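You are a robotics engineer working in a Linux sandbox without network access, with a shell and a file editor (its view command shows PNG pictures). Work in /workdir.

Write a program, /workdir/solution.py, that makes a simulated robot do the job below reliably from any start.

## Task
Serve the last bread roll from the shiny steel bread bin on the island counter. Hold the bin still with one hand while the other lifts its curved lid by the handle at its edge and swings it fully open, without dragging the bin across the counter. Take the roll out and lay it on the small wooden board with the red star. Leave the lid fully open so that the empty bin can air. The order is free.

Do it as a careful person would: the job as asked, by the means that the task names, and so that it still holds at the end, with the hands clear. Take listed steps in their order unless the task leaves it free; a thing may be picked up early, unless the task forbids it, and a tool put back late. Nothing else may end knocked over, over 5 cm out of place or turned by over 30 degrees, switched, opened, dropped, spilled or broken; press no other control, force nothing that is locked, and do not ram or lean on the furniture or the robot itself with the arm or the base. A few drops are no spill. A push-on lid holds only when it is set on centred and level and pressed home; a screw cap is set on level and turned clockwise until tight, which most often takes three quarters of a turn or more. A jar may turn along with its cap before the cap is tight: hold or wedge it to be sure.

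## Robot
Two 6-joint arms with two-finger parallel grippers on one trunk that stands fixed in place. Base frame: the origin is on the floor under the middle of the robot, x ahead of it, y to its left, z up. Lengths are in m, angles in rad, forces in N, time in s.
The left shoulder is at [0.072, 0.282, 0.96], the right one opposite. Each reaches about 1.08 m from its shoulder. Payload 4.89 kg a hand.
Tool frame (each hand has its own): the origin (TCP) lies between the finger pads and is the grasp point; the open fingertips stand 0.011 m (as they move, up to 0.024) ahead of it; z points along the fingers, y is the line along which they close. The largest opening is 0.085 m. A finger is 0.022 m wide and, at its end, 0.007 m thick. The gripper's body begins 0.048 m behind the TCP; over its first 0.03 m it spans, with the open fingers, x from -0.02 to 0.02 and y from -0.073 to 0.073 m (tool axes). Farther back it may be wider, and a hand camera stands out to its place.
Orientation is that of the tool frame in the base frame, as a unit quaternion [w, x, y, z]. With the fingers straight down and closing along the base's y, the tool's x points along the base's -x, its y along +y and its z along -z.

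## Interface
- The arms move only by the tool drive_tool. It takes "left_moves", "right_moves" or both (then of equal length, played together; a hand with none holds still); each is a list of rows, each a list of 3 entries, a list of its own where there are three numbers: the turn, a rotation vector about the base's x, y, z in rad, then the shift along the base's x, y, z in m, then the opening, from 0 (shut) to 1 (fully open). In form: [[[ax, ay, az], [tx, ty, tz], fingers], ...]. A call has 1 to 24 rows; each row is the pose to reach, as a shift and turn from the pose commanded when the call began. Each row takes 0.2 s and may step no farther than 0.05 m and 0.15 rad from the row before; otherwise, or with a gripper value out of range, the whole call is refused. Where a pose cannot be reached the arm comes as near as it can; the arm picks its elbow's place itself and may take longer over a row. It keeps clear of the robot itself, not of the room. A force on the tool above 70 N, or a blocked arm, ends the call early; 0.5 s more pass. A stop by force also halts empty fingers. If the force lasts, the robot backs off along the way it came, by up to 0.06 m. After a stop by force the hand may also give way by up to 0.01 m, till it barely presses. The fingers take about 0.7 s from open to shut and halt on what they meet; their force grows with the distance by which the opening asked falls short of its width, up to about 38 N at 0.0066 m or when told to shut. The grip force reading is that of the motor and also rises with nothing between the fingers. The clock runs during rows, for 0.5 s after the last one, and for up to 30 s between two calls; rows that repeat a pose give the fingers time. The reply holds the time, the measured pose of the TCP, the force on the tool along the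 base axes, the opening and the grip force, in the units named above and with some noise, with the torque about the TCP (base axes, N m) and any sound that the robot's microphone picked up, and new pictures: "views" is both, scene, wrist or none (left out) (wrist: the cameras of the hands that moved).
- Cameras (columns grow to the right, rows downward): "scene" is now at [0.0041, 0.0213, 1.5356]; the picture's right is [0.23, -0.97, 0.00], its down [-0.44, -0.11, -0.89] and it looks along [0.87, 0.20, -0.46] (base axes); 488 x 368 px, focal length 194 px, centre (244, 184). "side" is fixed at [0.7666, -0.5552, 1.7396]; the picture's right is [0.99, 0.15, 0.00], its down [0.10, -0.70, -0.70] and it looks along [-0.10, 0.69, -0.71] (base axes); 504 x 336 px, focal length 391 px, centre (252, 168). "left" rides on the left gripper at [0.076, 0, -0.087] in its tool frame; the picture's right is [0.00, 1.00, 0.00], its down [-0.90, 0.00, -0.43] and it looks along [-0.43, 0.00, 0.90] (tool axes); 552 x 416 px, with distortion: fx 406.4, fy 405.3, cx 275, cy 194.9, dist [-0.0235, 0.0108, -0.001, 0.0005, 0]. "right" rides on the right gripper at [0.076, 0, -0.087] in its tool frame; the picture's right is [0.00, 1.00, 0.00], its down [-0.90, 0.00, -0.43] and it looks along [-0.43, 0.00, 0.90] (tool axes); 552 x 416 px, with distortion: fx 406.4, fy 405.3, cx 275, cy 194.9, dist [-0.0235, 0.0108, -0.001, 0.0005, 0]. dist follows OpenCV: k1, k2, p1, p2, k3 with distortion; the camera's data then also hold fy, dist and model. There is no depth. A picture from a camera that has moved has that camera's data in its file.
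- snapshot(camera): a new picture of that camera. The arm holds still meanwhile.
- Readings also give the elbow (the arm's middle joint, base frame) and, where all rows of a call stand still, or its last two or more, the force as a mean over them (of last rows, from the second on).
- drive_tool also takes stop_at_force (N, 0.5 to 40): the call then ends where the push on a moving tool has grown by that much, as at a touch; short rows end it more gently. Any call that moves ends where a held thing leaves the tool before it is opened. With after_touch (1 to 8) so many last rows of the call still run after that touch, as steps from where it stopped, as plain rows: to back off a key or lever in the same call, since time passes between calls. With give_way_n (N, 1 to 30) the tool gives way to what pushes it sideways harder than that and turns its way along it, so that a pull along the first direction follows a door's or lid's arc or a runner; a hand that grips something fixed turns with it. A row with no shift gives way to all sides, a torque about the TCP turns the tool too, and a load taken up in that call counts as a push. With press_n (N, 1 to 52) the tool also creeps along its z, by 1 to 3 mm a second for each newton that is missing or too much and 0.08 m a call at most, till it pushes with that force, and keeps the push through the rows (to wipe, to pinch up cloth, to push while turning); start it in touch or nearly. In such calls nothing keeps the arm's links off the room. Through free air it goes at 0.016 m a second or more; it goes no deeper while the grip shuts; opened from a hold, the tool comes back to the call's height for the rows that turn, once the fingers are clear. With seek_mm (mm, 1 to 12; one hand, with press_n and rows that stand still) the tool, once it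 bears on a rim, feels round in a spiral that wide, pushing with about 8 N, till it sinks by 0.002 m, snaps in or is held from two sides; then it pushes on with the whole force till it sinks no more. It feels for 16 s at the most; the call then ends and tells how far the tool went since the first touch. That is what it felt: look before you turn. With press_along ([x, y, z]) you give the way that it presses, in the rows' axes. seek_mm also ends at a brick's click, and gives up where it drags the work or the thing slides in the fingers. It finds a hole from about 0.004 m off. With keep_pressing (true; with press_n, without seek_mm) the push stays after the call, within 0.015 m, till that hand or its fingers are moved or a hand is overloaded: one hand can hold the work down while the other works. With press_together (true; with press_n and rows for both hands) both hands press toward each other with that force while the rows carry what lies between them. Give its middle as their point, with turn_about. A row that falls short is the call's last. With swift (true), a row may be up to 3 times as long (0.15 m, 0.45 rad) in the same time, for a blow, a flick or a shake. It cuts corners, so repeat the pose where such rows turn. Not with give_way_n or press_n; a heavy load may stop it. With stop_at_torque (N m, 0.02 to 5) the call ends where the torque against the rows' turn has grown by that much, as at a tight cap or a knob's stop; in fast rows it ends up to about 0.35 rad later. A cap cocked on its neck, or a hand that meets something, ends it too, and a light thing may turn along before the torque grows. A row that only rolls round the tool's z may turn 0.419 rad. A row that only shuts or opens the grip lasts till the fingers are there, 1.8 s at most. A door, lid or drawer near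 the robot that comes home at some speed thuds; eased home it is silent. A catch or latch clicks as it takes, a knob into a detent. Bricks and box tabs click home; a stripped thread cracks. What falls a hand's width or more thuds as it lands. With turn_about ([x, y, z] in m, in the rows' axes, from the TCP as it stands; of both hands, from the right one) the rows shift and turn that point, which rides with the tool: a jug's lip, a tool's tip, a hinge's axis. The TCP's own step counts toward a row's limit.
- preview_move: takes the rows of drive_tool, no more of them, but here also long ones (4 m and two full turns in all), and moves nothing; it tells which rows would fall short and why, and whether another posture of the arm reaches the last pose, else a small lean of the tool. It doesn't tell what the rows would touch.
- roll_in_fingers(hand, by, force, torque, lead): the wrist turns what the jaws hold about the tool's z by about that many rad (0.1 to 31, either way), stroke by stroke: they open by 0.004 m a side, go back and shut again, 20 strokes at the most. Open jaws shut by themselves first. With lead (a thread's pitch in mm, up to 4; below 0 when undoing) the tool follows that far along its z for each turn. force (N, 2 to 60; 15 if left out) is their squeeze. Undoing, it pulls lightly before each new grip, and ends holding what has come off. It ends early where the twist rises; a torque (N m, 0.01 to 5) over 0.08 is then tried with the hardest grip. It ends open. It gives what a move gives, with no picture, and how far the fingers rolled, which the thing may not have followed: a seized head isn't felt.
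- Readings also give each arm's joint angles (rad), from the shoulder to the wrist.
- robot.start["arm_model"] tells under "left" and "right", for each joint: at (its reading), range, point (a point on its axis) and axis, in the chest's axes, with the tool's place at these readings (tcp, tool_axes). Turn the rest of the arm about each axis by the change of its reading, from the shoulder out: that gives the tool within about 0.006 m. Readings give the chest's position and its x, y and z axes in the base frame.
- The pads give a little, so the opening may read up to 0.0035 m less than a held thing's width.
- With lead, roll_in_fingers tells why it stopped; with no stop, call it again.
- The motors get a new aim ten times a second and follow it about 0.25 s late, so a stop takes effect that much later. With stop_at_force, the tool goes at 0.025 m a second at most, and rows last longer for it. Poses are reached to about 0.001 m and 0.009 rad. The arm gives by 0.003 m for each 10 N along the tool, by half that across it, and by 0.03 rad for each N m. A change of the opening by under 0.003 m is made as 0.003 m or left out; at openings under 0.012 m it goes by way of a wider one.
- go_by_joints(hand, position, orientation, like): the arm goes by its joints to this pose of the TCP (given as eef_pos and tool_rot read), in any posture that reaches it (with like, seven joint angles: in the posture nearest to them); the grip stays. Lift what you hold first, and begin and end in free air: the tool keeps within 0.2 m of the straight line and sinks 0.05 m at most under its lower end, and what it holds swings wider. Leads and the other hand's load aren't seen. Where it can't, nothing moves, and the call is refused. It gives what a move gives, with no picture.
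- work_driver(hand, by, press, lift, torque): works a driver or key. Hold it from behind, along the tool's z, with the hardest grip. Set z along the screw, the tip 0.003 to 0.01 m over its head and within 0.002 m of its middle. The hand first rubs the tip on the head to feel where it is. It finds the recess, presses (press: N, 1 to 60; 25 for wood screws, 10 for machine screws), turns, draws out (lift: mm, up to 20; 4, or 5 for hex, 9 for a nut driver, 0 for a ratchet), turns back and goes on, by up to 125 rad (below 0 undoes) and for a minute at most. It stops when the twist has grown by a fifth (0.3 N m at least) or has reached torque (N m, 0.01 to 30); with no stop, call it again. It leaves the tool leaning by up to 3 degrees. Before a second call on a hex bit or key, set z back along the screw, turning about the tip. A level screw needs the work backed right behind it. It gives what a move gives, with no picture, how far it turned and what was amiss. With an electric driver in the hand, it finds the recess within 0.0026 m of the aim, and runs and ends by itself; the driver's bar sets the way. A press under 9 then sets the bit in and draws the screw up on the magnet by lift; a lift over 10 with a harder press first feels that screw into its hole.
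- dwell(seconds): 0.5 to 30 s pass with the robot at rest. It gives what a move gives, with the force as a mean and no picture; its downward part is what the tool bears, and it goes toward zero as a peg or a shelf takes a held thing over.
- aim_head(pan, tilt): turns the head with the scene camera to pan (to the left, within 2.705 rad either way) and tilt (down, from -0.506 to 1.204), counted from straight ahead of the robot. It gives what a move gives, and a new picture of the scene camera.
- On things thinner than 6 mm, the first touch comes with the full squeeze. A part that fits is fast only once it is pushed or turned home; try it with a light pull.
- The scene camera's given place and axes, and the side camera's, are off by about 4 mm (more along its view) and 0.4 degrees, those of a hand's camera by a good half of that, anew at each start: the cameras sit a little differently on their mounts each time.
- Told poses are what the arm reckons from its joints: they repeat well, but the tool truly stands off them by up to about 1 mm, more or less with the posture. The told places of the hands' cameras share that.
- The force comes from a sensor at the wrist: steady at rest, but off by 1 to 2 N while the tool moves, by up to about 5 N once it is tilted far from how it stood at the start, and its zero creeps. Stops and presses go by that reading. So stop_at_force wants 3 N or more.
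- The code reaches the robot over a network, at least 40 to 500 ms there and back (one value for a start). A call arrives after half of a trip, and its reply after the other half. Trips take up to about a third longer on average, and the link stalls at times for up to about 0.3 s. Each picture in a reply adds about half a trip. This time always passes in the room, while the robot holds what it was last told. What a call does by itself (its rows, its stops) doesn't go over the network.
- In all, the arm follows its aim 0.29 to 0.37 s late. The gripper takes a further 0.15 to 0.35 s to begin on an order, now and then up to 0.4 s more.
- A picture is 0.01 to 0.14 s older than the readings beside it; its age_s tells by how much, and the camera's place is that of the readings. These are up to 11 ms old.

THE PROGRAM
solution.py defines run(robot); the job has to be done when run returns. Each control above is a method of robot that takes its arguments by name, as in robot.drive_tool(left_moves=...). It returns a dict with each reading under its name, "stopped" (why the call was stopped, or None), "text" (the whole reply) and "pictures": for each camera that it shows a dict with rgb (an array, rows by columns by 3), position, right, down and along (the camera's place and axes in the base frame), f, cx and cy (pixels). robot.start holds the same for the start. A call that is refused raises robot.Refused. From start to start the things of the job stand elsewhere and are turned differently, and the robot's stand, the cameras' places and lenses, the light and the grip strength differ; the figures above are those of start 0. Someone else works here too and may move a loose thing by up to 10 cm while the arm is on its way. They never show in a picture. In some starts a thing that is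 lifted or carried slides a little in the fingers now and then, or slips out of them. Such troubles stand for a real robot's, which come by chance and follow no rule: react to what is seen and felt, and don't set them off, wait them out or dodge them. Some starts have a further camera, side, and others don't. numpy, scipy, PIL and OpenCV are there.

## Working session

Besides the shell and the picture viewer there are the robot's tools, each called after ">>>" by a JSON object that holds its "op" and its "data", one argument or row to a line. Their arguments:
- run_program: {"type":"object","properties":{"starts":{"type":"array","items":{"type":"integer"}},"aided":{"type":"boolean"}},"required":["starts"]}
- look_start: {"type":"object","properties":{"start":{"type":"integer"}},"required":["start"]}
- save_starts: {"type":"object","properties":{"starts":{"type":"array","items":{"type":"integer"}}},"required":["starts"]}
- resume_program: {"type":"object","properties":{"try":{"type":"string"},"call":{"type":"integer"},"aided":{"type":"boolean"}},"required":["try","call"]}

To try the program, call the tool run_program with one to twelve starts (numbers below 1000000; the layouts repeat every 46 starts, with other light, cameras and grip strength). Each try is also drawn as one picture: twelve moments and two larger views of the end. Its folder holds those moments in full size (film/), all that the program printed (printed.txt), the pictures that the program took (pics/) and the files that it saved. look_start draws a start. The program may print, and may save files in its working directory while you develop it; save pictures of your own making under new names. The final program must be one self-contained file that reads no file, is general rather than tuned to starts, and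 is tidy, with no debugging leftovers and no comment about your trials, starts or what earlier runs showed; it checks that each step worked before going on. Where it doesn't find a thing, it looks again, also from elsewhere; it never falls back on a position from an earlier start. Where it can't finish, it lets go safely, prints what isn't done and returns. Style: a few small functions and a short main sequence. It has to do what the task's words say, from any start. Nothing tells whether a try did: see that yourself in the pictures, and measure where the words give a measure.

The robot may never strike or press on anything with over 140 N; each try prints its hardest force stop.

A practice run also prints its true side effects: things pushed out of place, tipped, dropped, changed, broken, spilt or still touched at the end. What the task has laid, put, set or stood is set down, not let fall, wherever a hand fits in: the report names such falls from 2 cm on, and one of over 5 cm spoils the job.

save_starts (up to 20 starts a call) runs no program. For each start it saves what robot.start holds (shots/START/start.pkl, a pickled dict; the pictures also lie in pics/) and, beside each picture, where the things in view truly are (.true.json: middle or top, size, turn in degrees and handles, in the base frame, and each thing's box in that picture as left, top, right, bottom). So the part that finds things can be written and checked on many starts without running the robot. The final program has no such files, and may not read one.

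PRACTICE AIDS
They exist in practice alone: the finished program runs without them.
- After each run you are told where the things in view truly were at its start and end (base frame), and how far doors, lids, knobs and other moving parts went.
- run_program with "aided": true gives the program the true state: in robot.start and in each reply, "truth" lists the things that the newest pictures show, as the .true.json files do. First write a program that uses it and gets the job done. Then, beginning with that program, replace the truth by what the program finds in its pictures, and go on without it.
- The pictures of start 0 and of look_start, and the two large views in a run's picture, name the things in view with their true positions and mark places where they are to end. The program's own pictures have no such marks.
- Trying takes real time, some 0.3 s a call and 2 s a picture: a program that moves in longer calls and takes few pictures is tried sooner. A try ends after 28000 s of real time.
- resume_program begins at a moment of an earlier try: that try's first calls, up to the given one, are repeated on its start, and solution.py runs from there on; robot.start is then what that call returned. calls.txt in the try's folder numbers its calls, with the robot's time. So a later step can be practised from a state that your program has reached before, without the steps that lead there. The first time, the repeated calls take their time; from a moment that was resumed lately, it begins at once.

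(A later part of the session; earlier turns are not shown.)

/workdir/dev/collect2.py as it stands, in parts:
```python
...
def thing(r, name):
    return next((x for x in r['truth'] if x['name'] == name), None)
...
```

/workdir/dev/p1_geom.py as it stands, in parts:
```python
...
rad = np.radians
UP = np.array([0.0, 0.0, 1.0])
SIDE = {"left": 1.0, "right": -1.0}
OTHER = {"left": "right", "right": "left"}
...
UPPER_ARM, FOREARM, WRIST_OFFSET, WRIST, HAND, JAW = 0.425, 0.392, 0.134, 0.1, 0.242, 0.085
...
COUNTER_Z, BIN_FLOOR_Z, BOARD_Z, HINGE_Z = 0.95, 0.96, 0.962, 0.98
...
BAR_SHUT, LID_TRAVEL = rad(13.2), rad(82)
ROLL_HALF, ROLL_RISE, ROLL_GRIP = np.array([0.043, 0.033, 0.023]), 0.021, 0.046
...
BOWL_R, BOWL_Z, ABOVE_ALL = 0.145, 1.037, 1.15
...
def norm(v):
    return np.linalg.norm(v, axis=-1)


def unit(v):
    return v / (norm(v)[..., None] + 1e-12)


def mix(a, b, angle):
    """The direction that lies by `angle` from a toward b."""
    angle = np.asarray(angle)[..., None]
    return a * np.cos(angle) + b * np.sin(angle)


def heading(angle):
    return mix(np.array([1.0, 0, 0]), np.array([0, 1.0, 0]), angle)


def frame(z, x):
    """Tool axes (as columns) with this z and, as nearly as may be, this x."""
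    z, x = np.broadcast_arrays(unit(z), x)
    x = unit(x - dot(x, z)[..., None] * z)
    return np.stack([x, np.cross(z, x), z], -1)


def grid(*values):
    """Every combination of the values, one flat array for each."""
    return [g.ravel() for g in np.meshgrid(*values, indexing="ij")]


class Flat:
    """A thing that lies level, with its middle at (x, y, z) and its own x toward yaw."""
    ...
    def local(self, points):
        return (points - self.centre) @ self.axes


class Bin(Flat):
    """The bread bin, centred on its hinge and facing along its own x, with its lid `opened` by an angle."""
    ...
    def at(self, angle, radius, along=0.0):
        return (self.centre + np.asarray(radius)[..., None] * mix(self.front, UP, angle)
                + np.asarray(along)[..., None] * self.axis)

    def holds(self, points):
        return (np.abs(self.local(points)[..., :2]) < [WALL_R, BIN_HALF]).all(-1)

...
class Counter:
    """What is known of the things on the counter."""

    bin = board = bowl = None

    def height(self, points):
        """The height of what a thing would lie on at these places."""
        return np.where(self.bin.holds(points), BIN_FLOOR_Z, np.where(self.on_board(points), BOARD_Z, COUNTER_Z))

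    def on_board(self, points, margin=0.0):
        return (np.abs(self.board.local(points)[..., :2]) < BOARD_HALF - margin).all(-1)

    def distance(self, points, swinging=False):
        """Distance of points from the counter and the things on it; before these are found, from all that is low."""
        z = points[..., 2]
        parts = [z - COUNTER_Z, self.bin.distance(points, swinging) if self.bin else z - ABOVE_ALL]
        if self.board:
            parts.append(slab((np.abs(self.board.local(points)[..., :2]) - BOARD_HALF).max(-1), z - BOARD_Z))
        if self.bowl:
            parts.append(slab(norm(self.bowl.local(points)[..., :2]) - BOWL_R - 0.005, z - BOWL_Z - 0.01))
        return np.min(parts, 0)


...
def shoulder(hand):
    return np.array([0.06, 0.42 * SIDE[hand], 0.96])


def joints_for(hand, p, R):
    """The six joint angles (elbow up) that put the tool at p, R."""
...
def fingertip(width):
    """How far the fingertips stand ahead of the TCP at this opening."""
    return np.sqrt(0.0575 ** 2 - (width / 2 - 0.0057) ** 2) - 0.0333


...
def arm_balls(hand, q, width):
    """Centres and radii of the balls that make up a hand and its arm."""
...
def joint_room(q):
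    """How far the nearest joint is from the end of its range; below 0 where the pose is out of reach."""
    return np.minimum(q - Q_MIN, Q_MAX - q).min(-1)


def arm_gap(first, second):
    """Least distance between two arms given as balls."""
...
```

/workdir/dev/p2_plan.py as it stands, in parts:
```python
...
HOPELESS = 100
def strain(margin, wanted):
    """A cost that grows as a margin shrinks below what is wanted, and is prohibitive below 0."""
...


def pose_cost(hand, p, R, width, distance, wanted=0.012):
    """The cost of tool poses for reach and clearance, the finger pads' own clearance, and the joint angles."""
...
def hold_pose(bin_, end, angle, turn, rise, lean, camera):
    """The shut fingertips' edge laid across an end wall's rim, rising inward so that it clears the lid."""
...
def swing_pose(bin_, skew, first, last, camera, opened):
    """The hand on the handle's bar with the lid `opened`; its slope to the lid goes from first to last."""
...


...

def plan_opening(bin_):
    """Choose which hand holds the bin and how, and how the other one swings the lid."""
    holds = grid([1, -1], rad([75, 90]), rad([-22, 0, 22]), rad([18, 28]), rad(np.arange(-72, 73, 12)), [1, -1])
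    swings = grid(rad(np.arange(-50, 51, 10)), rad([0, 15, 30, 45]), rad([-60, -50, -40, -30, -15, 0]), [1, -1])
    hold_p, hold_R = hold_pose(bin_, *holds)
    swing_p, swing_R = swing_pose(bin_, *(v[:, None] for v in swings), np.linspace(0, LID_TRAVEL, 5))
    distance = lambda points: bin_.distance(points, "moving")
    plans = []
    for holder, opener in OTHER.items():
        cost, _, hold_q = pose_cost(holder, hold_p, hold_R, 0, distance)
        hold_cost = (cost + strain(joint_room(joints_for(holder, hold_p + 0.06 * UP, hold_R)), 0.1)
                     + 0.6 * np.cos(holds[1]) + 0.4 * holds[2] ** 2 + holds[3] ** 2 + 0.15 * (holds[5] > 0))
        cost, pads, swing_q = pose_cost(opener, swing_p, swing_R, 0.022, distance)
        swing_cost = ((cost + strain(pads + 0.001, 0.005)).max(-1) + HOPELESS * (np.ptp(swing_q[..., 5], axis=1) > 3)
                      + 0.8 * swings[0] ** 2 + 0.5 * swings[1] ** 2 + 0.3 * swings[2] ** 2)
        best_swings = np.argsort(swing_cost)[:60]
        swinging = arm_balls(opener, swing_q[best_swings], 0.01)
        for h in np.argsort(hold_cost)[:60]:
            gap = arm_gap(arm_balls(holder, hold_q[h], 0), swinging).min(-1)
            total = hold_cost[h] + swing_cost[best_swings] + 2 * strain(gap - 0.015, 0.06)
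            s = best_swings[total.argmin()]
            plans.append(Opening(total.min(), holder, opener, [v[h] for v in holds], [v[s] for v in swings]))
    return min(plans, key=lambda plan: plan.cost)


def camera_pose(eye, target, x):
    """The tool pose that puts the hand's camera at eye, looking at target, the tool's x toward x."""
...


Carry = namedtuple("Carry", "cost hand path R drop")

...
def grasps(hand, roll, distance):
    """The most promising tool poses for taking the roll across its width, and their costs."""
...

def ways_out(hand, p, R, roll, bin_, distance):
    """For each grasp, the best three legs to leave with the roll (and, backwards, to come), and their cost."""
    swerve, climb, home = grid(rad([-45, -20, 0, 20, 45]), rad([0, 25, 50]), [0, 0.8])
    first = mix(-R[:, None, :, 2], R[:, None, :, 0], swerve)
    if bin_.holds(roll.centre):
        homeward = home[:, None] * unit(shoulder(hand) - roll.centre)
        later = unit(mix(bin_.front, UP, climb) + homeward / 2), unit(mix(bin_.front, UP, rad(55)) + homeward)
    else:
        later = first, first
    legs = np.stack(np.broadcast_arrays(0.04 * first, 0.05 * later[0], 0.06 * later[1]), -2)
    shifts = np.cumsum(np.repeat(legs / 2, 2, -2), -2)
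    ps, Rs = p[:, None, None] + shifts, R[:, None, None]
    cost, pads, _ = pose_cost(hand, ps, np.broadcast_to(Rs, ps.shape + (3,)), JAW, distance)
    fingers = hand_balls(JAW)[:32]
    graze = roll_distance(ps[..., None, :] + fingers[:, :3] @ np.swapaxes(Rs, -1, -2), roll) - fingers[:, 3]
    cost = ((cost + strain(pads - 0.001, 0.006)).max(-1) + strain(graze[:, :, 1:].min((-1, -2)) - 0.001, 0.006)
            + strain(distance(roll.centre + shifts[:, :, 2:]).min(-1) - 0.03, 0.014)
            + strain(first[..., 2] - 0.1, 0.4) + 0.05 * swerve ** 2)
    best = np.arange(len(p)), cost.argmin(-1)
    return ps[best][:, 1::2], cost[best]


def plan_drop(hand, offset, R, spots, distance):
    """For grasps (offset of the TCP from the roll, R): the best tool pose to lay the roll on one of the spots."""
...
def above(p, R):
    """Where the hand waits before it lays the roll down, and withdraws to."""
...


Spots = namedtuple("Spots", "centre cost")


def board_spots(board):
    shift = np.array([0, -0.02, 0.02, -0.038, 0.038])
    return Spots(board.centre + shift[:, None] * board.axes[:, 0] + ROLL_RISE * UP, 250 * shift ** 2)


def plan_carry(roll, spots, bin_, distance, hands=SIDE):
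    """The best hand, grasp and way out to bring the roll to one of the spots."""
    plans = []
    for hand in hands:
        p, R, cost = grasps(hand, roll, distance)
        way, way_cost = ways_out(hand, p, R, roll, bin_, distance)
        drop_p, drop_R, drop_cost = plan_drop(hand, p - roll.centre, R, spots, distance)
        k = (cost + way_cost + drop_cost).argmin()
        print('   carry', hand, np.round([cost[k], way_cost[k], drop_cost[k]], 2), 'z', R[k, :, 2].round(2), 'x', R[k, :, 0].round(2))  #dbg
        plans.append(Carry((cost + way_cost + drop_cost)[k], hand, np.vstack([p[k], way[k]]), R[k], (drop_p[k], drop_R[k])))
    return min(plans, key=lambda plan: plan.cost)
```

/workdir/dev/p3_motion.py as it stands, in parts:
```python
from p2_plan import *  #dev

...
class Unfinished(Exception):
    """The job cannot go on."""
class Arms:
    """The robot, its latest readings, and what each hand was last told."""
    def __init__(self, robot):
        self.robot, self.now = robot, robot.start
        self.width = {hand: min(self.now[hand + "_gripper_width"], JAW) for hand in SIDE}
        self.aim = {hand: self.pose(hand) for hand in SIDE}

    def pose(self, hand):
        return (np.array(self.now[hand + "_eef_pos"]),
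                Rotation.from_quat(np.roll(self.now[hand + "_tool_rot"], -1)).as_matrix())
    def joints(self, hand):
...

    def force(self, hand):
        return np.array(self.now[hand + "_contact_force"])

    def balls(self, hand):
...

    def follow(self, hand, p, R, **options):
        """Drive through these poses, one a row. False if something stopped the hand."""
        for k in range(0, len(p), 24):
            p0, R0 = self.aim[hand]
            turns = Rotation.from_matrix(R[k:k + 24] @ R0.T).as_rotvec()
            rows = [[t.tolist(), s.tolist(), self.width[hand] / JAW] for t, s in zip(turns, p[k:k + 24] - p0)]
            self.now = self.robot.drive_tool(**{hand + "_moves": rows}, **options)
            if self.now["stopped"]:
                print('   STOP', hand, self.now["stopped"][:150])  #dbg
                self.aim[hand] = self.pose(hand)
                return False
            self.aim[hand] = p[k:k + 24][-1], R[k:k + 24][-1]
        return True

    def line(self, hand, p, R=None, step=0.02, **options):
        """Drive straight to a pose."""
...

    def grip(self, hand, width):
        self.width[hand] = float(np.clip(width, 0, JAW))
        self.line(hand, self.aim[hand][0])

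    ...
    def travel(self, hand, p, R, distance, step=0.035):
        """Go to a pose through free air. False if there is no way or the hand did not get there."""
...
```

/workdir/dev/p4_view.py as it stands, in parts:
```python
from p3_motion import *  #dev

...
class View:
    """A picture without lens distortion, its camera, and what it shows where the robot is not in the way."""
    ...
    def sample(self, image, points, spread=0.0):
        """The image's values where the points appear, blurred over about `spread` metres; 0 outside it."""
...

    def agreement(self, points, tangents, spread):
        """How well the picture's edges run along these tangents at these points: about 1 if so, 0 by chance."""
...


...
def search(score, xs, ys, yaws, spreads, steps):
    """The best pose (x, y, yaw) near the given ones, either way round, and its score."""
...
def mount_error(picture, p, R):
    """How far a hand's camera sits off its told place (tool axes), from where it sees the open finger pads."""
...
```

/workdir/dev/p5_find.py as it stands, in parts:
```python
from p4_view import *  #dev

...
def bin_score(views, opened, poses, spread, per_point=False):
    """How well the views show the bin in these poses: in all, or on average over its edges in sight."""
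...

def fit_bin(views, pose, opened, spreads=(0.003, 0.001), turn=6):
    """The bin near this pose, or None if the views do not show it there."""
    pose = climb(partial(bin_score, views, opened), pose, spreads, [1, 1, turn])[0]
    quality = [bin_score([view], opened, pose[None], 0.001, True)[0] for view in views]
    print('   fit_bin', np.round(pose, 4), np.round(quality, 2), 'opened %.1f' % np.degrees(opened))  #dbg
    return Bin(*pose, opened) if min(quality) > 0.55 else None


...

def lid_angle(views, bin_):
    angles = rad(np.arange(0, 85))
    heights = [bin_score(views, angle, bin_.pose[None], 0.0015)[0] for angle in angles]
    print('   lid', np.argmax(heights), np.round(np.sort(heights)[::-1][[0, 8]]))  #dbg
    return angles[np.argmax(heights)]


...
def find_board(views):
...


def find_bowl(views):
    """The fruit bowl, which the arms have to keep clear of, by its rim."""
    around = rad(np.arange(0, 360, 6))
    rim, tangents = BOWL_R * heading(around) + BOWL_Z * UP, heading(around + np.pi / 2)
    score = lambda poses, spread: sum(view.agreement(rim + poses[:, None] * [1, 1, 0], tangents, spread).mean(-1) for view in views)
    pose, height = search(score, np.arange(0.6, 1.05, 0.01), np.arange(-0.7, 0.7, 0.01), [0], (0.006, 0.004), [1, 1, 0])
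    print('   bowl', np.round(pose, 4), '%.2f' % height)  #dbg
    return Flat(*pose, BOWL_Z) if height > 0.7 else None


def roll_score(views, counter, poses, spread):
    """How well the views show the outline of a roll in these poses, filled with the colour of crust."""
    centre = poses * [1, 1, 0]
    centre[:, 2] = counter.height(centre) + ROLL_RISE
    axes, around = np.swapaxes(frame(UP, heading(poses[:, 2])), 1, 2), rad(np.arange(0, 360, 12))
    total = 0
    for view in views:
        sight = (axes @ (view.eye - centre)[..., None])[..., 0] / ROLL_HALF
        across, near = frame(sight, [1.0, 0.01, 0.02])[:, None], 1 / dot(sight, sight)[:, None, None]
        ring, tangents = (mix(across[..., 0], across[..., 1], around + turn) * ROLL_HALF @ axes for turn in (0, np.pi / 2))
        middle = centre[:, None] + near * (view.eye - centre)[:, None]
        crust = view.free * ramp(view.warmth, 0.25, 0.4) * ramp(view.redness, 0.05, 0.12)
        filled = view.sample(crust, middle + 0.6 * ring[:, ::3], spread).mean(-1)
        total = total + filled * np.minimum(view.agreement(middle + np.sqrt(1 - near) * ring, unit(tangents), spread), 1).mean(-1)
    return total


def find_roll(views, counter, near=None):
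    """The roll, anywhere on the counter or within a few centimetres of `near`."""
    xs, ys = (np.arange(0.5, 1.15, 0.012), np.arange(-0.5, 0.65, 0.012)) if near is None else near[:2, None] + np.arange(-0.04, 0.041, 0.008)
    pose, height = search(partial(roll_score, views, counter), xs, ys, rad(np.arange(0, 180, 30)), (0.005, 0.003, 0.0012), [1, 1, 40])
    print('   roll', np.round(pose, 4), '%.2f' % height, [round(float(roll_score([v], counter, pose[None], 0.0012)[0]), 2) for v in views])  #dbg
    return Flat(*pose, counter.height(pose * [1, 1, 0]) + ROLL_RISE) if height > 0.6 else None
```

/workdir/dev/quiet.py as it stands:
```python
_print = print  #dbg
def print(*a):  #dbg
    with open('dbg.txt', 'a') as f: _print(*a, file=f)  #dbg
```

View /workdir/dev/v.png

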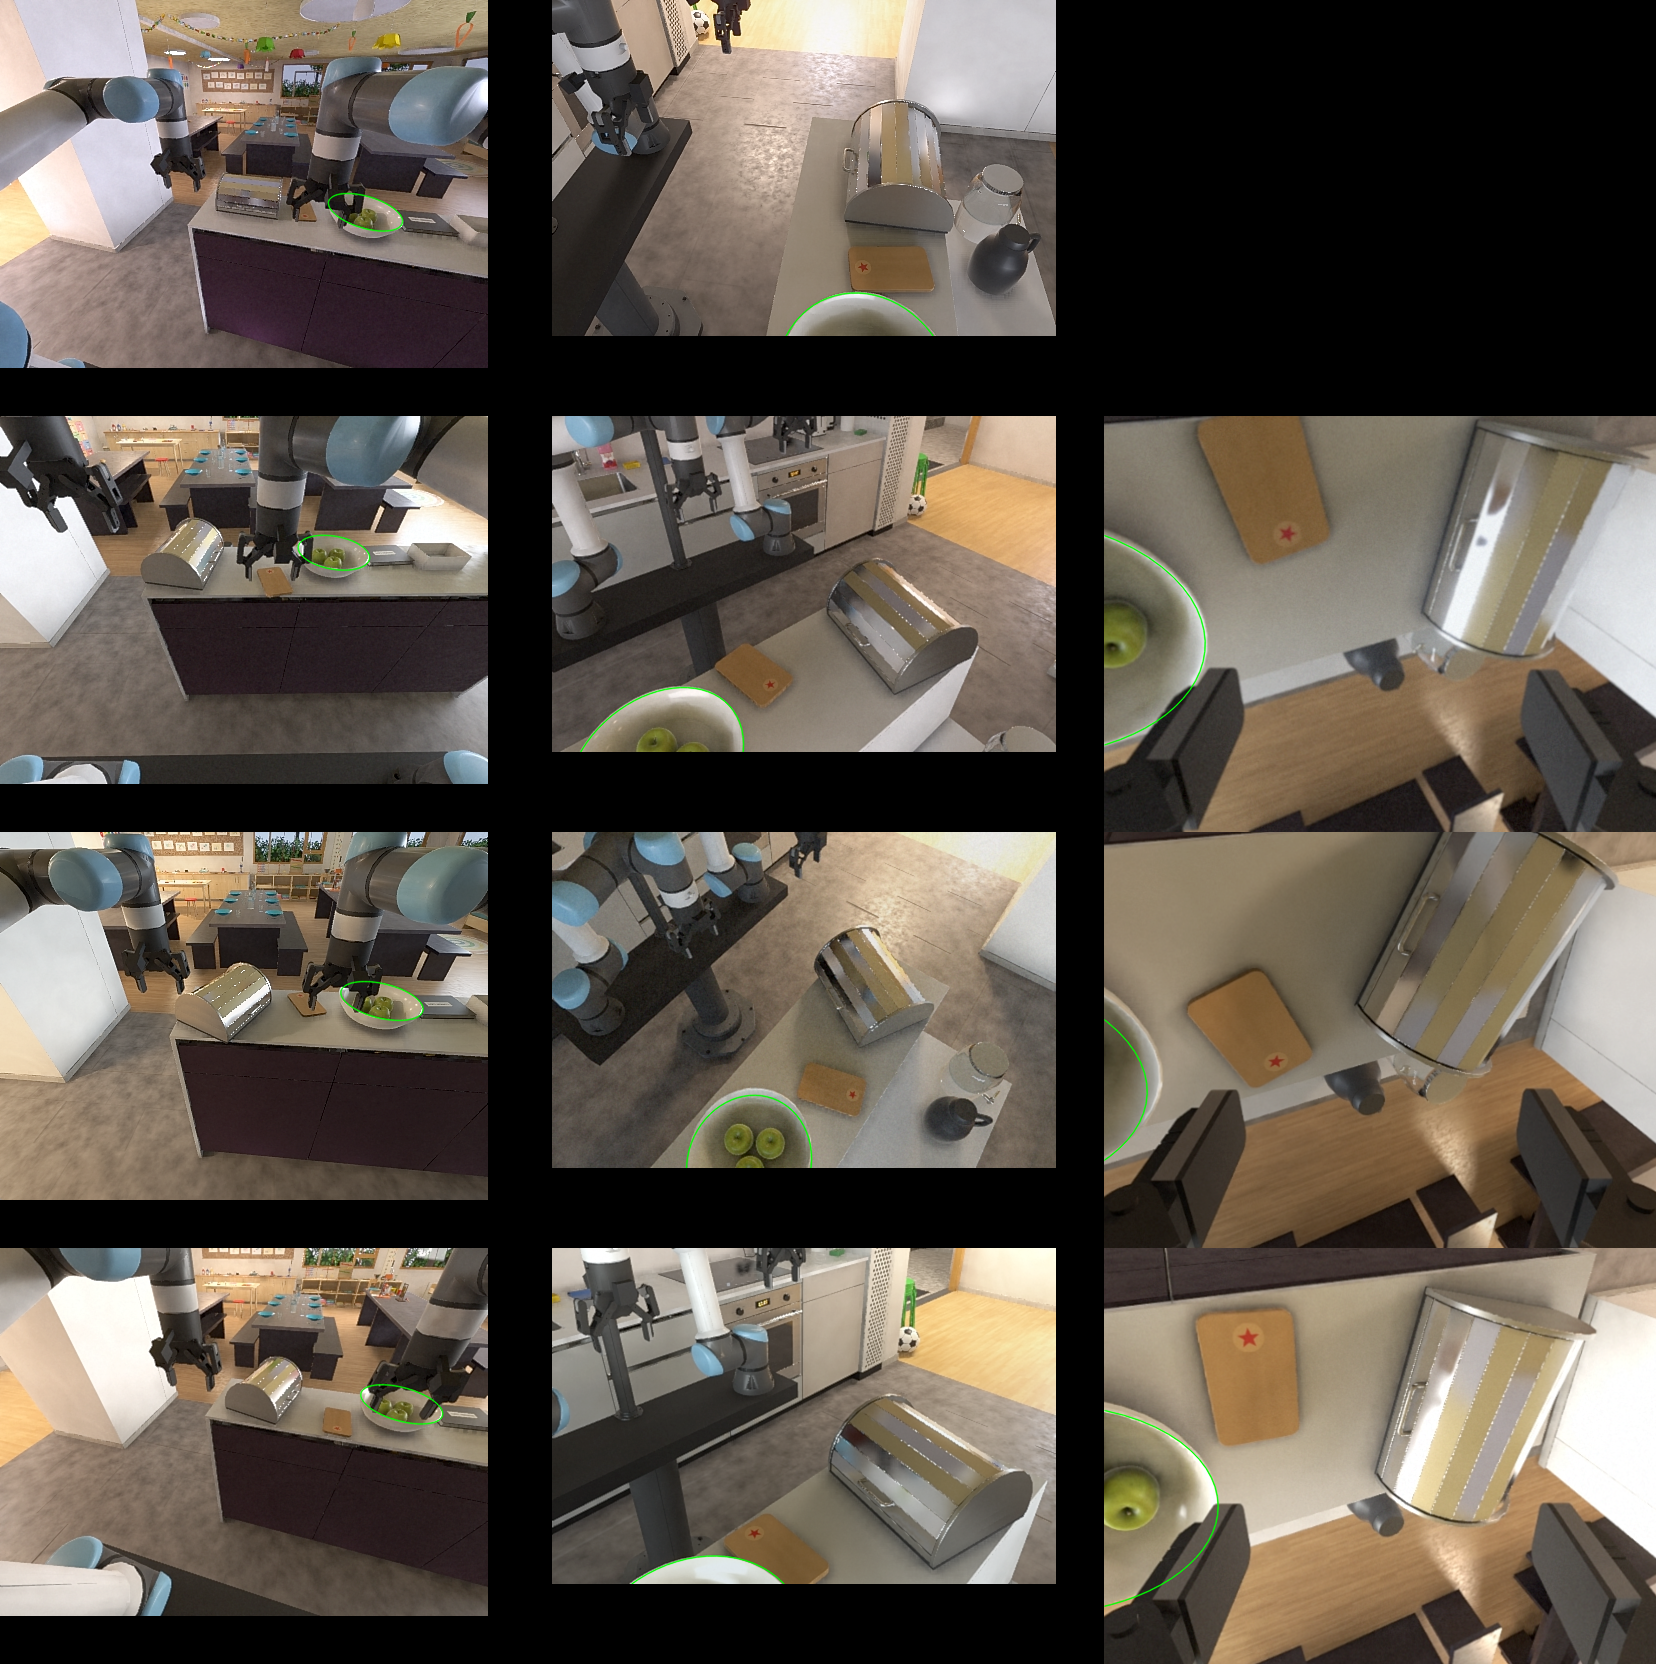

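```bash
cd /workdir/dev && python3 - <<'E'
s=open('p2_plan.py').read()
s=s.replace('''def plan_opening(bin_):
    """Choose which hand holds the bin and how, and how the other one swings the lid."""
''','''def plan_opening(counter):
    """Choose which hand holds the bin and how, and how the other one swings the lid."""
    bin_, distance = counter.bin, partial(counter.distance, swinging=True)
''')
s=s.replace('''    distance = lambda points: bin_.distance(points, "moving")\n''','')
s=s.replace("np.linspace(0, LID_TRAVEL, 5))","np.linspace(bin_.opened, LID_TRAVEL, 5))")
s=s.replace('''Carry = namedtuple(''','''def plan_look(hand, target, counter, q_now):
    """The cost and the tool pose of the best close view of target."""
    around, climb, reach, roll = grid(rad(np.arange(0, 360, 15)), rad([40, 50, 60, 70]), [0.3, 0.36], rad(np.arange(0, 360, 30)))
    toward = mix(heading(around), UP, climb)
    upright = frame(-toward, -UP)
    p, R = camera_pose(target + reach[:, None] * toward, target, mix(upright[..., 0], upright[..., 1], roll))
    cost, pads, q = pose_cost(hand, p, R, JAW, counter.distance, 0.04)
    ranges = np.linspace(0.04, 0.2, 5)
    sight = (counter.distance(target + ranges[:, None] * toward[:, None]) / ranges).min(-1)
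    cost += strain(pads - 0.015, 0.04) + 3 * strain(sight - 0.1, 0.6) + (climb - rad(60)) ** 2 + 0.05 * norm(q - q_now)
    return cost.min(), p[cost.argmin()], R[cost.argmin()]


Carry = namedtuple(''')
s=s.replace('''def ways_out(hand, p, R, roll, bin_, distance):
    """For each grasp, the best three legs to leave with the roll (and, backwards, to come), and their cost."""
''','''def ways_out(hand, p, R, roll, counter):
    """For each grasp, the best three legs to leave with the roll (and, backwards, to come), and their cost."""
    bin_, distance = counter.bin, counter.distance
''')
a=s.index('Spots = namedtuple')
s=s[:a]+'''Spots = namedtuple("Spots", "centre cost")


def landing_spots(counter, detour=None):
    """Where the roll's middle may go: over the board or, at the cost of a detour, over the bare counter."""
    shift = np.array([0, -0.02, 0.02, -0.035, 0.035])
    centre, cost = counter.board.centre + shift[:, None] * counter.board.axes[:, 0], 250 * shift ** 2
    if detour:
        centre, cost = np.vstack([centre, counter.bare]), np.r_[cost, detour + 0.05 * np.arange(len(counter.bare))]
    return Spots(centre + ROLL_RISE * UP, cost)


def plan_carry(roll, spots, counter):
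    """The best hand, grasp and way out to bring the roll to one of the spots."""
    plans = []
    for hand in SIDE:
        p, R, cost = grasps(hand, roll, counter.distance)
        way, way_cost = ways_out(hand, p, R, roll, counter)
        drop_cost = plan_drop(hand, p - roll.centre, R, spots, counter.distance)[2]
        k = (cost + way_cost + drop_cost).argmin()
        print('   carry', hand, np.round([cost[k], way_cost[k], drop_cost[k]], 2), 'z', R[k, :, 2].round(2), 'x', R[k, :, 0].round(2))  #dbg
        plans.append(Carry((cost + way_cost + drop_cost)[k], hand, np.vstack([p[k], way[k]]), R[k]))
    return min(plans, key=lambda plan: plan.cost)
'''
s=s.replace('"cost hand path R drop"','"cost hand path R"')
open('p2_plan.py','w').write(s)

s=open('p1_geom.py').read()
s=s.replace("bin = board = bowl = None","bin = board = bowl = bare = None").replace("BOWL_R - 0.005","BOWL_R - 0.012")
open('p1_geom.py','w').write(s)

s=open('p3_motion.py').read()
s=s.replace('''        self.aim = {hand: self.pose(hand) for hand in SIDE}
''','''        self.aim = {hand: self.pose(hand) for hand in SIDE}
        self.mount = {hand: mount_error(self.now["pictures"][hand], *self.pose(hand)) for hand in SIDE}
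        self.cameras = [*SIDE] + [camera for camera in self.now["pictures"] if camera not in SIDE]
''')
s=s.replace('''    def force(self, hand):
        return np.array(self.now[hand + "_contact_force"])
''','''    def force_at_rest(self, hand):
        self.now = self.robot.dwell(seconds=0.5)
        return np.array(self.now[hand + "_contact_force"])
''')
s=s.replace('''    def follow(self''','''    def look(self, cameras=None):
        """New views from these cameras, or from all with the hands' first."""
        balls = [self.balls(hand) for hand in SIDE]
        shifts = {hand: self.pose(hand)[1] @ self.mount[hand] for hand in SIDE}
        return [View(self.robot.snapshot(camera=camera)["pictures"][camera], shifts.get(camera, 0), balls)
                for camera in cameras or self.cameras]

    def follow(self''')
s=s.replace('''    def grip(self''','''    def touch(self, hand, p, force):
        """Creep toward p. True if the hand came to bear on something on the way."""
        way, free = unit(p - self.aim[hand][0]), self.force_at_rest(hand)
        for _ in range(3):
            if self.line(hand, p, step=0.001, stop_at_force=force):
                return False
            push = (free - self.force_at_rest(hand)) @ way
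            print('   touch', hand, 'push %.1f' % push, np.round(self.pose(hand)[0] - p, 4))  #dbg
            if push > 0.4 * force:
                break
        return True

    def grip(self''')
s=s.replace("from p2_plan import *  #dev","from p5_find import *  #dev")
open('p3_motion.py','w').write(s)
s=open('p4_view.py').read().replace("from p3_motion import *  #dev","from p2_plan import *  #dev")
open('p4_view.py','w').write(s)

s=open('p5_find.py').read()
a=s.index('def fit_bin'); b=s.index('def lid_angle')
s=s[:a]+'''def fit_bin(views, bin_, spreads, turn):
    """The bin refitted near where it was, and how well each view shows it there (about 1 if well)."""
    pose = climb(partial(bin_score, views, bin_.opened), bin_.pose, spreads, [1, 1, turn])[0]
    quality = [bin_score([view], bin_.opened, pose[None], spreads[-1], True)[0] for view in views]
    print('   fit_bin', np.round(pose, 4), np.round(quality, 2), 'opened %.1f' % np.degrees(bin_.opened))  #dbg
    return Bin(*pose, bin_.opened), quality


def find_bin(views, known):
    """The bin and how far its lid is open: where it was known to be, else wherever it shows best."""
    for bin_ in (known, None) if known else (None,):
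        if not bin_:
            pose = search(partial(bin_score, views, known.opened if known else 0.0), np.arange(0.65, 1.05, 0.015),
                          np.arange(-0.3, 0.55, 0.015), rad(np.arange(0, 180, 6)), (0.007, 0.005, 0.002), [1, 1, 6])[0]
            bin_ = Bin(*pose)
        bin_, quality = fit_bin(views[:2], Bin(*bin_.pose, lid_angle(views[:2], bin_)), (0.003, 0.002), 6)
        if max(quality) > 0.65:
            return bin_


'''+s[b:]
s=s.replace('''def find_bowl(views):''','''def find_bowl(views, bin_):''')
s=s.replace('''    score = lambda poses, spread: sum(view.agreement(rim + poses[:, None] * [1, 1, 0], tangents, spread).mean(-1) for view in views)
''','''
    def score(poses, spread):
        shown = sum(view.agreement(rim + poses[:, None] * [1, 1, 0], tangents, spread).mean(-1) for view in views)
        return shown * (bin_.distance(poses * [1, 1, 0] + BOWL_Z * UP) > BOWL_R / 2)
''')
s=s.replace("    return Flat(*pose, BOWL_Z) if height > 0.7 else None","    return Flat(*pose, BOWL_Z) if height > 0.5 else None")
s=s.replace('''def roll_score(''','''def bare_spots(views, counter):
    """A few places of plain counter with room around them, those first that both hands reach best."""
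    spots = np.stack(grid(np.arange(0.55, 1.0, 0.02), np.arange(-0.3, 0.45, 0.02), [COUNTER_Z]), -1)
    disc = np.vstack([radius * heading(rad(np.arange(0, 360, 30))) for radius in (0.025, 0.05)])
    bare = np.zeros(len(spots), bool)
    for view in views:
        tones = view.sample(view.tone, spots[:, None] + disc, 0.002)
        seen = view.sample(view.free, spots[:, None] + disc).min(-1) > 0.5
        beside = view.sample(view.tone, counter.board.centre + 2.3 * disc[12:], 0.002)
        difference = np.median(tones, 1) - np.median(beside, 0)
        bare |= seen & (np.ptp(tones, axis=1).max(-1) < 0.35) & (np.ptp(difference, axis=1) < 0.12) & (np.abs(difference[:, 1]) < 0.5)
    spots = spots[bare & (counter.distance(spots + 0.09 * UP) > 0.07) & ~counter.on_board(spots, -0.05)]
    spots = spots[np.argsort(np.maximum(*(norm(spots - shoulder(hand)) for hand in SIDE)))]
    apart = []
    for spot in spots:
        if all(norm(spot - other) > 0.05 for other in apart):
            apart.append(spot)
    return np.reshape(apart[:8], (-1, 3))


def roll_score(''')
a=s.index('def find_roll')
s=s[:a]+'''def find_roll(views, counter, near=None, least=0.6):
    """The roll, anywhere on the counter or within a few centimetres of `near`."""
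    xs, ys = (np.arange(0.5, 1.15, 0.012), np.arange(-0.5, 0.65, 0.012)) if near is None else near[:2, None] + np.arange(-0.04, 0.041, 0.008)
    pose, height = search(partial(roll_score, views, counter), xs, ys, rad(np.arange(0, 180, 30)), (0.005, 0.003, 0.0012), [1, 1, 40])
    print('   roll', np.round(pose, 4), '%.2f' % height, [round(float(roll_score([v], counter, pose[None], 0.0012)[0]), 2) for v in views])  #dbg
    return Flat(*pose, counter.height(pose * [1, 1, 0]) + ROLL_RISE) if height > least else None
'''
open('p5_find.py','w').write(s)
E
cat > p6_job.py <<'E'
from p3_motion import *  #dev


# ---------------------------------------------------------------- the job

# For each hand: where its camera stands and the y that it looks at. The later ones serve to look again.
LOOKOUTS = [{"left": ((0.56, 0.3, 1.45), 0.2), "right": ((0.56, -0.2, 1.45), -0.02)},
            {"left": ((0.64, 0.45, 1.42), 0.35), "right": ((0.66, -0.05, 1.4), -0.05)},
            {"left": ((0.64, 0.12, 1.42), 0.1), "right": ((0.6, -0.38, 1.43), -0.25)}]
FULLY_OPEN = LID_TRAVEL - rad(2.5)


def stand_back(arms, counter, hands=(*SIDE,), lookout=LOOKOUTS[0]):
    """Bring the hands, open, to where they are clear of everything and overlook the counter."""
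    for hand in hands * 2:
        eye, y = lookout[hand]
        p, R = camera_pose(np.array(eye), np.array([0.8, y, HINGE_Z]), [-1, 0, 0])
        if norm(arms.pose(hand)[0] - p) > 0.012:
            arms.width[hand] = JAW
            arms.travel(hand, p, R, counter.distance)


def survey(arms, counter, lookouts=LOOKOUTS):
    """Find the bin with its lid, the board, the bowl and some bare counter; returns the hands' views."""
    print('SURVEY')  #dbg
    views = []
    for lookout in lookouts:
        stand_back(arms, counter, lookout=lookout)
        views = arms.look() + views
        bin_, board = find_bin(views, counter.bin), find_board(views)
        if bin_ and board:
            counter.bin, counter.board = bin_, board
            counter.bowl = counter.bowl or find_bowl(views, bin_)
            counter.bare = bare_spots(views[:2], counter)
            return views[:2]
    raise Unfinished("the board is not to be seen" if bin_ else "the bread bin is not to be seen")


def hold_bin(arms, hand, p, R):
    """Press the shut fingertips down on the rim of an end wall. False if they did not meet it."""
    met = arms.line(hand, p + 0.008 * UP, R, step=0.005, stop_at_force=8) and arms.touch(hand, p - 0.006 * UP, 4)
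    if met:
        free = arms.force_at_rest(hand)
        arms.follow(hand, *(np.array([part] * 8) for part in arms.aim[hand]), press_n=25, press_along=[0, 0, -1], keep_pressing=True)
        print('   hold', np.round(arms.pose(hand)[0] - p, 4), arms.force_at_rest(hand) - free)  #dbg
        return (arms.force_at_rest(hand) - free)[2] > 10
    return False


def on_handle(arms, hand):
    return 0.004 < arms.now[hand + "_gripper_width"] < 0.014


def swing_lid(arms, hand, bin_, how):
    """Take the handle and swing the lid until its stop is felt."""
    if not arms.line(hand, *swing_pose(bin_, *how, bin_.opened), step=0.004, stop_at_force=6):
        return
    arms.grip(hand, 0)
    for last, step, force in [(LID_TRAVEL - rad(4), rad(2), 20)] * 3 + [(LID_TRAVEL + rad(5), rad(0.4), 4)] * 3:
        p, R = arms.pose(hand)
        f, _, h = bin_.local(p + (fingertip(0.01) - 0.011) * R[:, 2])
        opened = np.arctan2(h, f) - BAR_SHUT
        print('   swing %.1f' % np.degrees(opened), arms.now[hand + "_gripper_width"], arms.now[hand + "_contact_force"])  #dbg
        if not on_handle(arms, hand):
            return
        bin_.opened = float(np.clip(opened, 0, LID_TRAVEL))
        if opened < min(last - 1.5 * step, LID_TRAVEL - rad(0.7)):
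            arms.follow(hand, *swing_pose(bin_, *how, np.arange(opened + step, last, step)), stop_at_force=force)


def try_opening(arms, counter):
    """One hand holds the bin down while the other swings the lid; both end just clear of the bin."""
    cost, holder, opener, hold, swing = plan_opening(counter)
    print('OPEN', cost, holder, np.round(hold, 2), np.round(swing, 2))  #dbg
    if cost >= HOPELESS:
        raise Unfinished("the hands cannot reach the bin and its handle together")
    (p, R), (bar_p, bar_R) = hold_pose(counter.bin, *hold), swing_pose(counter.bin, *swing, counter.bin.opened)
    arms.width.update({holder: 0.0, opener: 0.026})
    if not (arms.travel(opener, bar_p - 0.09 * bar_R[:, 2], bar_R, counter.distance)
            and arms.travel(holder, p + 0.06 * UP, R, counter.distance)):
        return
    bin_, quality = fit_bin(arms.look([holder, opener]), counter.bin, (0.002, 0.001), 0)
    if min(quality) < 0.45:
        return
    counter.bin = bin_
    if hold_bin(arms, holder, *hold_pose(bin_, *hold)):
        swing_lid(arms, opener, bin_, swing)
        arms.grip(opener, 0.022)
        arms.line(opener, arms.aim[opener][0] - 0.05 * arms.aim[opener][1][:, 2])
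    arms.line(holder, arms.aim[holder][0] + 0.05 * UP)


def open_bin(arms, counter):
    """Open the lid until the cameras show it fully open; returns the hands' last views."""
    views = survey(arms, counter)
    for _ in range(4):
        if counter.bin.opened < FULLY_OPEN:
            try_opening(arms, counter)
            views = survey(arms, counter)
    if counter.bin.opened < FULLY_OPEN:
        raise Unfinished("the lid is not fully open")
    return views


def locate_roll(arms, counter, views):
    """Look at the roll from close by: where the views suggest it, in the bin, on the board; else survey anew."""
    print('LOCATE')  #dbg
    for lookout in LOOKOUTS[1:] + [None]:
        guess = find_roll(views, counter)
        for target in [thing.centre for thing in (guess, counter.bin, Flat(*counter.board.pose, HINGE_Z)) if thing]:
            looks = {hand: plan_look(hand, target, counter, arms.joints(hand)) for hand in SIDE}
            hand = min(looks, key=lambda hand: looks[hand][0])
            print('   look', hand, '%.2f' % looks[hand][0])  #dbg
            stand_back(arms, counter, (OTHER[hand],))
            if looks[hand][0] < HOPELESS and arms.travel(hand, *looks[hand][1:], counter.distance):
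                roll = find_roll(arms.look([hand]), counter)
                if roll:
                    return roll
        if lookout:
            views = survey(arms, counter, [lookout] + LOOKOUTS)
    raise Unfinished("the roll is not to be seen")


def holds_roll(arms, hand):
    """Whether the hand's camera sees crust where it would else see the grey faces of the pads."""
    p, R = arms.pose(hand)
    faces = np.stack(grid([-0.005, 0.005], [-ROLL_GRIP / 2, ROLL_GRIP / 2], [0, 0.006, 0.012]), -1)
    view, = arms.look([hand])
    warmth = view.sample(view.warmth, p + faces @ R.T, 0.0005)
    print('   holds', np.round(warmth, 2), arms.now[hand + "_gripper_width"], [arms.robot.dwell(seconds=0.5)[hand + "_finger_force"] for _ in range(3)])  #dbg
    return np.mean(warmth > 0.33) > 0.3


def pick_roll(arms, counter, roll, plan, wary):
    """Reach in along the plan's path, take the roll gently and come out again. True if it is then held."""
    hand, path, passed = plan.hand, plan.path, []
    stand_back(arms, counter, (OTHER[hand],))
    if not arms.travel(hand, path[3], plan.R, counter.distance):
        return False
    for k in (2, 1, 0):
        if k == 0 and wary:
            shift = np.abs((find_roll(arms.look([hand]), counter, roll.centre, -1).centre - roll.centre) @ plan.R)
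            print('   shift', np.round(shift, 4))  #dbg
            if (shift > [0.02, 0.008, 0.02]).any():
                break
        passed.append(path[k + 1])
        arms.line(hand, path[k], plan.R, step=0.005, stop_at_force=5)
        if norm(arms.pose(hand)[0] - path[k]) > 0.007:
            break
    else:
        arms.grip(hand, ROLL_GRIP)
    for p in reversed(passed):
        arms.line(hand, p, step=0.012)
    return arms.width[hand] < JAW and holds_roll(arms, hand)


def set_down(arms, hand, p, R):
    """Lower the roll from above p until it is borne, let go of it and withdraw."""
    borne = (not arms.line(hand, p + 0.02 * UP, R, step=0.004, stop_at_force=5)) or arms.touch(hand, p - 0.025 * UP, 3)
    print('   set down', borne, np.round(arms.pose(hand)[0] - p, 4))  #dbg
    arms.grip(hand, JAW)
    arms.line(hand, above(*arms.aim[hand]), step=0.01)


def lay_roll(arms, counter, hand, offset, R, detour):
    """Bring the held roll over the board, check that the board is still there, and set the roll down."""
    for _ in range(3):
        (p,), (drop_R,), (cost,) = plan_drop(hand, offset[None], R[None], landing_spots(counter, detour), counter.distance)
        print('LAY', np.round(p, 3), '%.2f' % cost)  #dbg
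        if cost >= HOPELESS or not arms.travel(hand, above(p, drop_R), drop_R, counter.distance, 0.025):
            return False
        if not holds_roll(arms, hand):
            return False
        before, counter.board = counter.board, find_board(arms.look()) or counter.board
        if norm(before.centre - counter.board.centre) < 0.015:
            break
    set_down(arms, hand, p, drop_R)
    return True


def move_roll(arms, counter, roll, wary):
    """Carry the roll to the board or, if no hand can, to where the other one can take it. True if it was set down."""
    detour = 3 if counter.bin.holds(roll.centre) else 50
    plan = plan_carry(roll, landing_spots(counter), counter)
    if plan.cost > detour:
        plan = plan_carry(roll, landing_spots(counter, detour), counter)
    print('CARRY', plan.hand, '%.2f' % plan.cost)  #dbg
    if plan.cost >= HOPELESS:
        raise Unfinished("no hand can take the roll where it lies")
    if not pick_roll(arms, counter, roll, plan, wary):
        return False
    if lay_roll(arms, counter, plan.hand, plan.path[0] - roll.centre, plan.R, detour):
        return True
    if holds_roll(arms, plan.hand) and arms.travel(plan.hand, plan.path[3], plan.R, counter.distance):
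        for p in plan.path[2:0:-1]:
            arms.line(plan.hand, p, step=0.005, stop_at_force=5)
        set_down(arms, plan.hand, plan.path[0], plan.R)
    return False


def serve_roll(arms, counter, views):
    """Move the roll until it has been set down and is seen lying well on the board."""
    laid = False
    for attempt in range(7):
        roll = locate_roll(arms, counter, views)
        if laid and counter.on_board(roll.centre, 0.025):
            return
        laid = attempt < 6 and move_roll(arms, counter, roll, wary=attempt < 2)
        views = survey(arms, counter)
    raise Unfinished("the roll is not on the board")


def run(robot):
    arms, counter = Arms(robot), Counter()
    hook(arms)  #dbg
    left_to_do = "open the lid and lay the roll on the board"
    try:
        views = open_bin(arms, counter)
        left_to_do = "lay the roll on the board"
        serve_roll(arms, counter, views)
        left_to_do = "leave the lid fully open"
        open_bin(arms, counter)
        print("Done: the roll lies on the board and the lid is fully open.")
    except (Unfinished, robot.Refused) as reason:
        print(f"Could not {left_to_do}: {reason}")
        stand_back(arms, counter)
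E
cat > hook.py <<'E'
import pickle  #dbg
def hook(arms):  #dbg
    log, look = [], arms.look  #dbg
    snap = arms.robot.snapshot  #dbg
    class Proxy:  #dbg
        def __init__(self, r): self.r = r  #dbg
        def __getattr__(self, n): return getattr(self.r, n)  #dbg
        def snapshot(self, camera):  #dbg
            import sys  #dbg
            r = snap(camera=camera); f = sys._getframe(1)  #dbg
            while f.f_code.co_name in ('look', '<listcomp>'): f = f.f_back  #dbg
            log.append(dict(tag=f.f_code.co_name, cam=camera, pic=r['pictures'][camera], truth=r.get('truth'), now={k: v for k, v in arms.now.items() if k not in ('pictures', 'truth')}, width=dict(arms.width), mount=arms.mount))  #dbg
            with open('log.pkl', 'ab') as out: pickle.dump(log[-1], out)  #dbg
            print('   pic', len(log) - 1, log[-1]['tag'], camera, 't %.0f' % arms.now['t'])  #dbg
            return r  #dbg
    arms.robot = Proxy(arms.robot)  #dbg
E
cat > mk.sh <<'E'
#!/bin/bash
cd /workdir/dev && ./build.sh p1_geom.py quiet.py hook.py p2_plan.py p4_view.py p5_find.py p3_motion.py p6_job.py
E
chmod +x mk.sh; ./mk.sh; sed -i 's/^from p4_view import \*$/from p6_job import */' ov.py
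cat > m8.py <<'E'
from ov import *
for L in LOOKOUTS:
    bs=[]
    for h,(eye,y) in L.items():
        p,R=camera_pose(np.array(eye), np.array([0.8, y, HINGE_Z]), [-1, 0, 0]); q=joints_for(h,p,R); bs.append(arm_balls(h,q,JAW))
        print(h,p.round(2),q.round(2),joint_room(q).round(2),(bs[-1][0][:,2]-bs[-1][1])[:45].min())
    print(arm_gap(*bs))
E
python3 m8.py
```

```text
981 ../solution.py
left [0.64 0.28 1.37] [-0.08  0.39  0.49  0.88  1.36 -0.08] 0.27 1.34588045385307
right [ 0.64 -0.17  1.37] [0.05 0.44 0.45 0.91 1.21 0.06] 0.23 1.341906885772667
0.32878180140863306
left [0.71 0.43 1.33] [-0.29  0.74  0.    0.57  1.39 -0.32] -0.22 1.2919103940890981
right [ 0.72 -0.05  1.3 ] [0.32 0.85 0.   0.73 1.53 0.32] -0.22 1.2368805751480465
0.358982224542175
left [0.71 0.12 1.33] [0.23 0.79 0.   0.71 1.51 0.22] -0.22 1.2729462451862386
right [ 0.67 -0.36  1.34] [-0.22  0.53  0.32  0.74  1.31 -0.24] 0.1 1.3198515810829623
0.34929712851175
```

```bash
cd /workdir/dev && python3 - <<'E'
s=open('p6_job.py').read()
s=s.replace('''{"left": ((0.64, 0.45, 1.42), 0.35), "right": ((0.66, -0.05, 1.4), -0.05)}''','''{"left": ((0.58, 0.5, 1.4), 0.35), "right": ((0.6, -0.05, 1.37), -0.05)}''')
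s=s.replace('''{"left": ((0.64, 0.12, 1.42), 0.1), "right": ((0.6, -0.38, 1.43), -0.25)}''','''{"left": ((0.6, 0.1, 1.38), 0.1), "right": ((0.58, -0.4, 1.42), -0.25)}''')
open('p6_job.py','w').write(s)
E
python3 m8.py; ./mk.sh; wc -l p?_*.py
```

```text
left [0.64 0.28 1.37] [-0.08  0.39  0.49  0.88  1.36 -0.08] 0.27 1.34588045385307
right [ 0.64 -0.17  1.37] [0.05 0.44 0.45 0.91 1.21 0.06] 0.23 1.341906885772667
0.32878180140863306
left [0.66 0.47 1.32] [-0.44  0.39  0.62  0.87  1.26 -0.46] 0.4 1.2930198008482783
right [ 0.68 -0.05  1.29] [0.36 0.82 0.   0.85 1.58 0.36] -0.22 1.268563103382897
0.3919803256256644
left [0.68 0.1  1.29] [0.29 0.73 0.13 0.87 1.58 0.29] -0.09 1.283457267753953
right [ 0.66 -0.37  1.34] [-0.28  0.38  0.58  0.87  1.26 -0.29] 0.36 1.312103447441238
0.340333228043779
981 ../solution.py
  206 p1_geom.py
  175 p2_plan.py
  120 p3_motion.py
   94 p4_view.py
  146 p5_find.py
  226 p6_job.py
  967 total
```

>>> {"op": "run_program", "data": {
  "starts": [0,1,17]
}}

```text
start 0: the program ran to its end; ended at 142 s after 66 calls; force stops 0; side effects: none; picture: runs/009_start0/film.png
truly, at the start (base frame, m): bread bin middle [0.91, 0.2, 1.029], turned -90.0 degrees; bread bin lid middle [0.835, 0.2, 1.06], turned to -0.0 degrees (shut 0.0, open 82.0); breakfast board middle [0.894, -0.078, 0.956], turned 99.0 degrees
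truly, at the end (base frame, m): bread bin middle [0.91, 0.2, 1.029], turned -90.0 degrees; bread bin lid middle [0.979, 0.2, 1.065], turned to 82.0 degrees (shut 0.0, open 82.0); bread roll middle [0.888, 0.271, 0.981]; breakfast board middle [0.894, -0.078, 0.956], turned 99.0 degrees; apple middle [0.793, -0.33, 0.988], turned 90.0 degrees
truly, parts that move: bread bin lid turns from 0 (shut) to 82 (open) degrees: -0 at the start, -0 to 82 on the way, 82 at the end; tin cupboard top drawer slides from 0 (shut) to 225 (open) mm: 0 at the start, 0 to 0 on the way, 0 at the end

start 1: the program ran to its end; ended at 166 s after 85 calls; force stops 0; side effects: none; picture: runs/009_start1/film.png
truly, at the start (base frame, m): bread bin middle [0.858, 0.253, 1.029], turned -12.0 degrees; bread bin lid middle [0.842, 0.18, 1.06], turned to -0.0 degrees (shut 0.0, open 82.0); breakfast board middle [0.731, -0.126, 0.956], turned -80.0 degrees
truly, at the end (base frame, m): bread bin middle [0.858, 0.253, 1.029], turned -12.0 degrees; bread bin lid middle [0.872, 0.321, 1.065], turned to 82.0 degrees (shut 0.0, open 82.0); bread roll middle [0.73, -0.126, 0.982]; breakfast board middle [0.731, -0.126, 0.956], turned -80.0 degrees
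truly, parts that move: bread bin lid turns from 0 (shut) to 82 (open) degrees: -0 at the start, -0 to 82 on the way, 82 at the end; tin cupboard top drawer slides from 0 (shut) to 225 (open) mm: 0 at the start, 0 to 0 on the way, 0 at the end; salad cupboard top drawer slides from 0 (shut) to 225 (open) mm: 0 at the start, 0 to 0 on the way, 0 at the end

start 17: the program ran to its end; ended at 200 s after 97 calls; force stops 0; side effects: none; picture: runs/009_start17/film.png
truly, at the start (base frame, m): bread bin middle [0.824, 0.176, 1.029], turned -150.0 degrees; bread bin lid middle [0.786, 0.241, 1.06], turned to -0.0 degrees (shut 0.0, open 82.0); breakfast board middle [0.914, -0.18, 0.956], turned 107.0 degrees
truly, at the end (base frame, m): bread bin middle [0.824, 0.176, 1.029], turned -150.0 degrees; bread bin lid middle [0.859, 0.116, 1.065], turned to 82.0 degrees (shut 0.0, open 82.0); bread roll middle [0.887, -0.185, 0.982]; breakfast board middle [0.914, -0.18, 0.956], turned 107.0 degrees
truly, parts that move: bread bin lid turns from 0 (shut) to 82 (open) degrees: -0 at the start, -0 to 82 on the way, 82 at the end; tin cupboard top drawer slides from 0 (shut) to 225 (open) mm: 0 at the start, 0 to 0 on the way, 0 at the end; salad cupboard top drawer slides from 0 (shut) to 225 (open) mm: 0 at the start, 0 to 0 on the way, 0 at the end
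```

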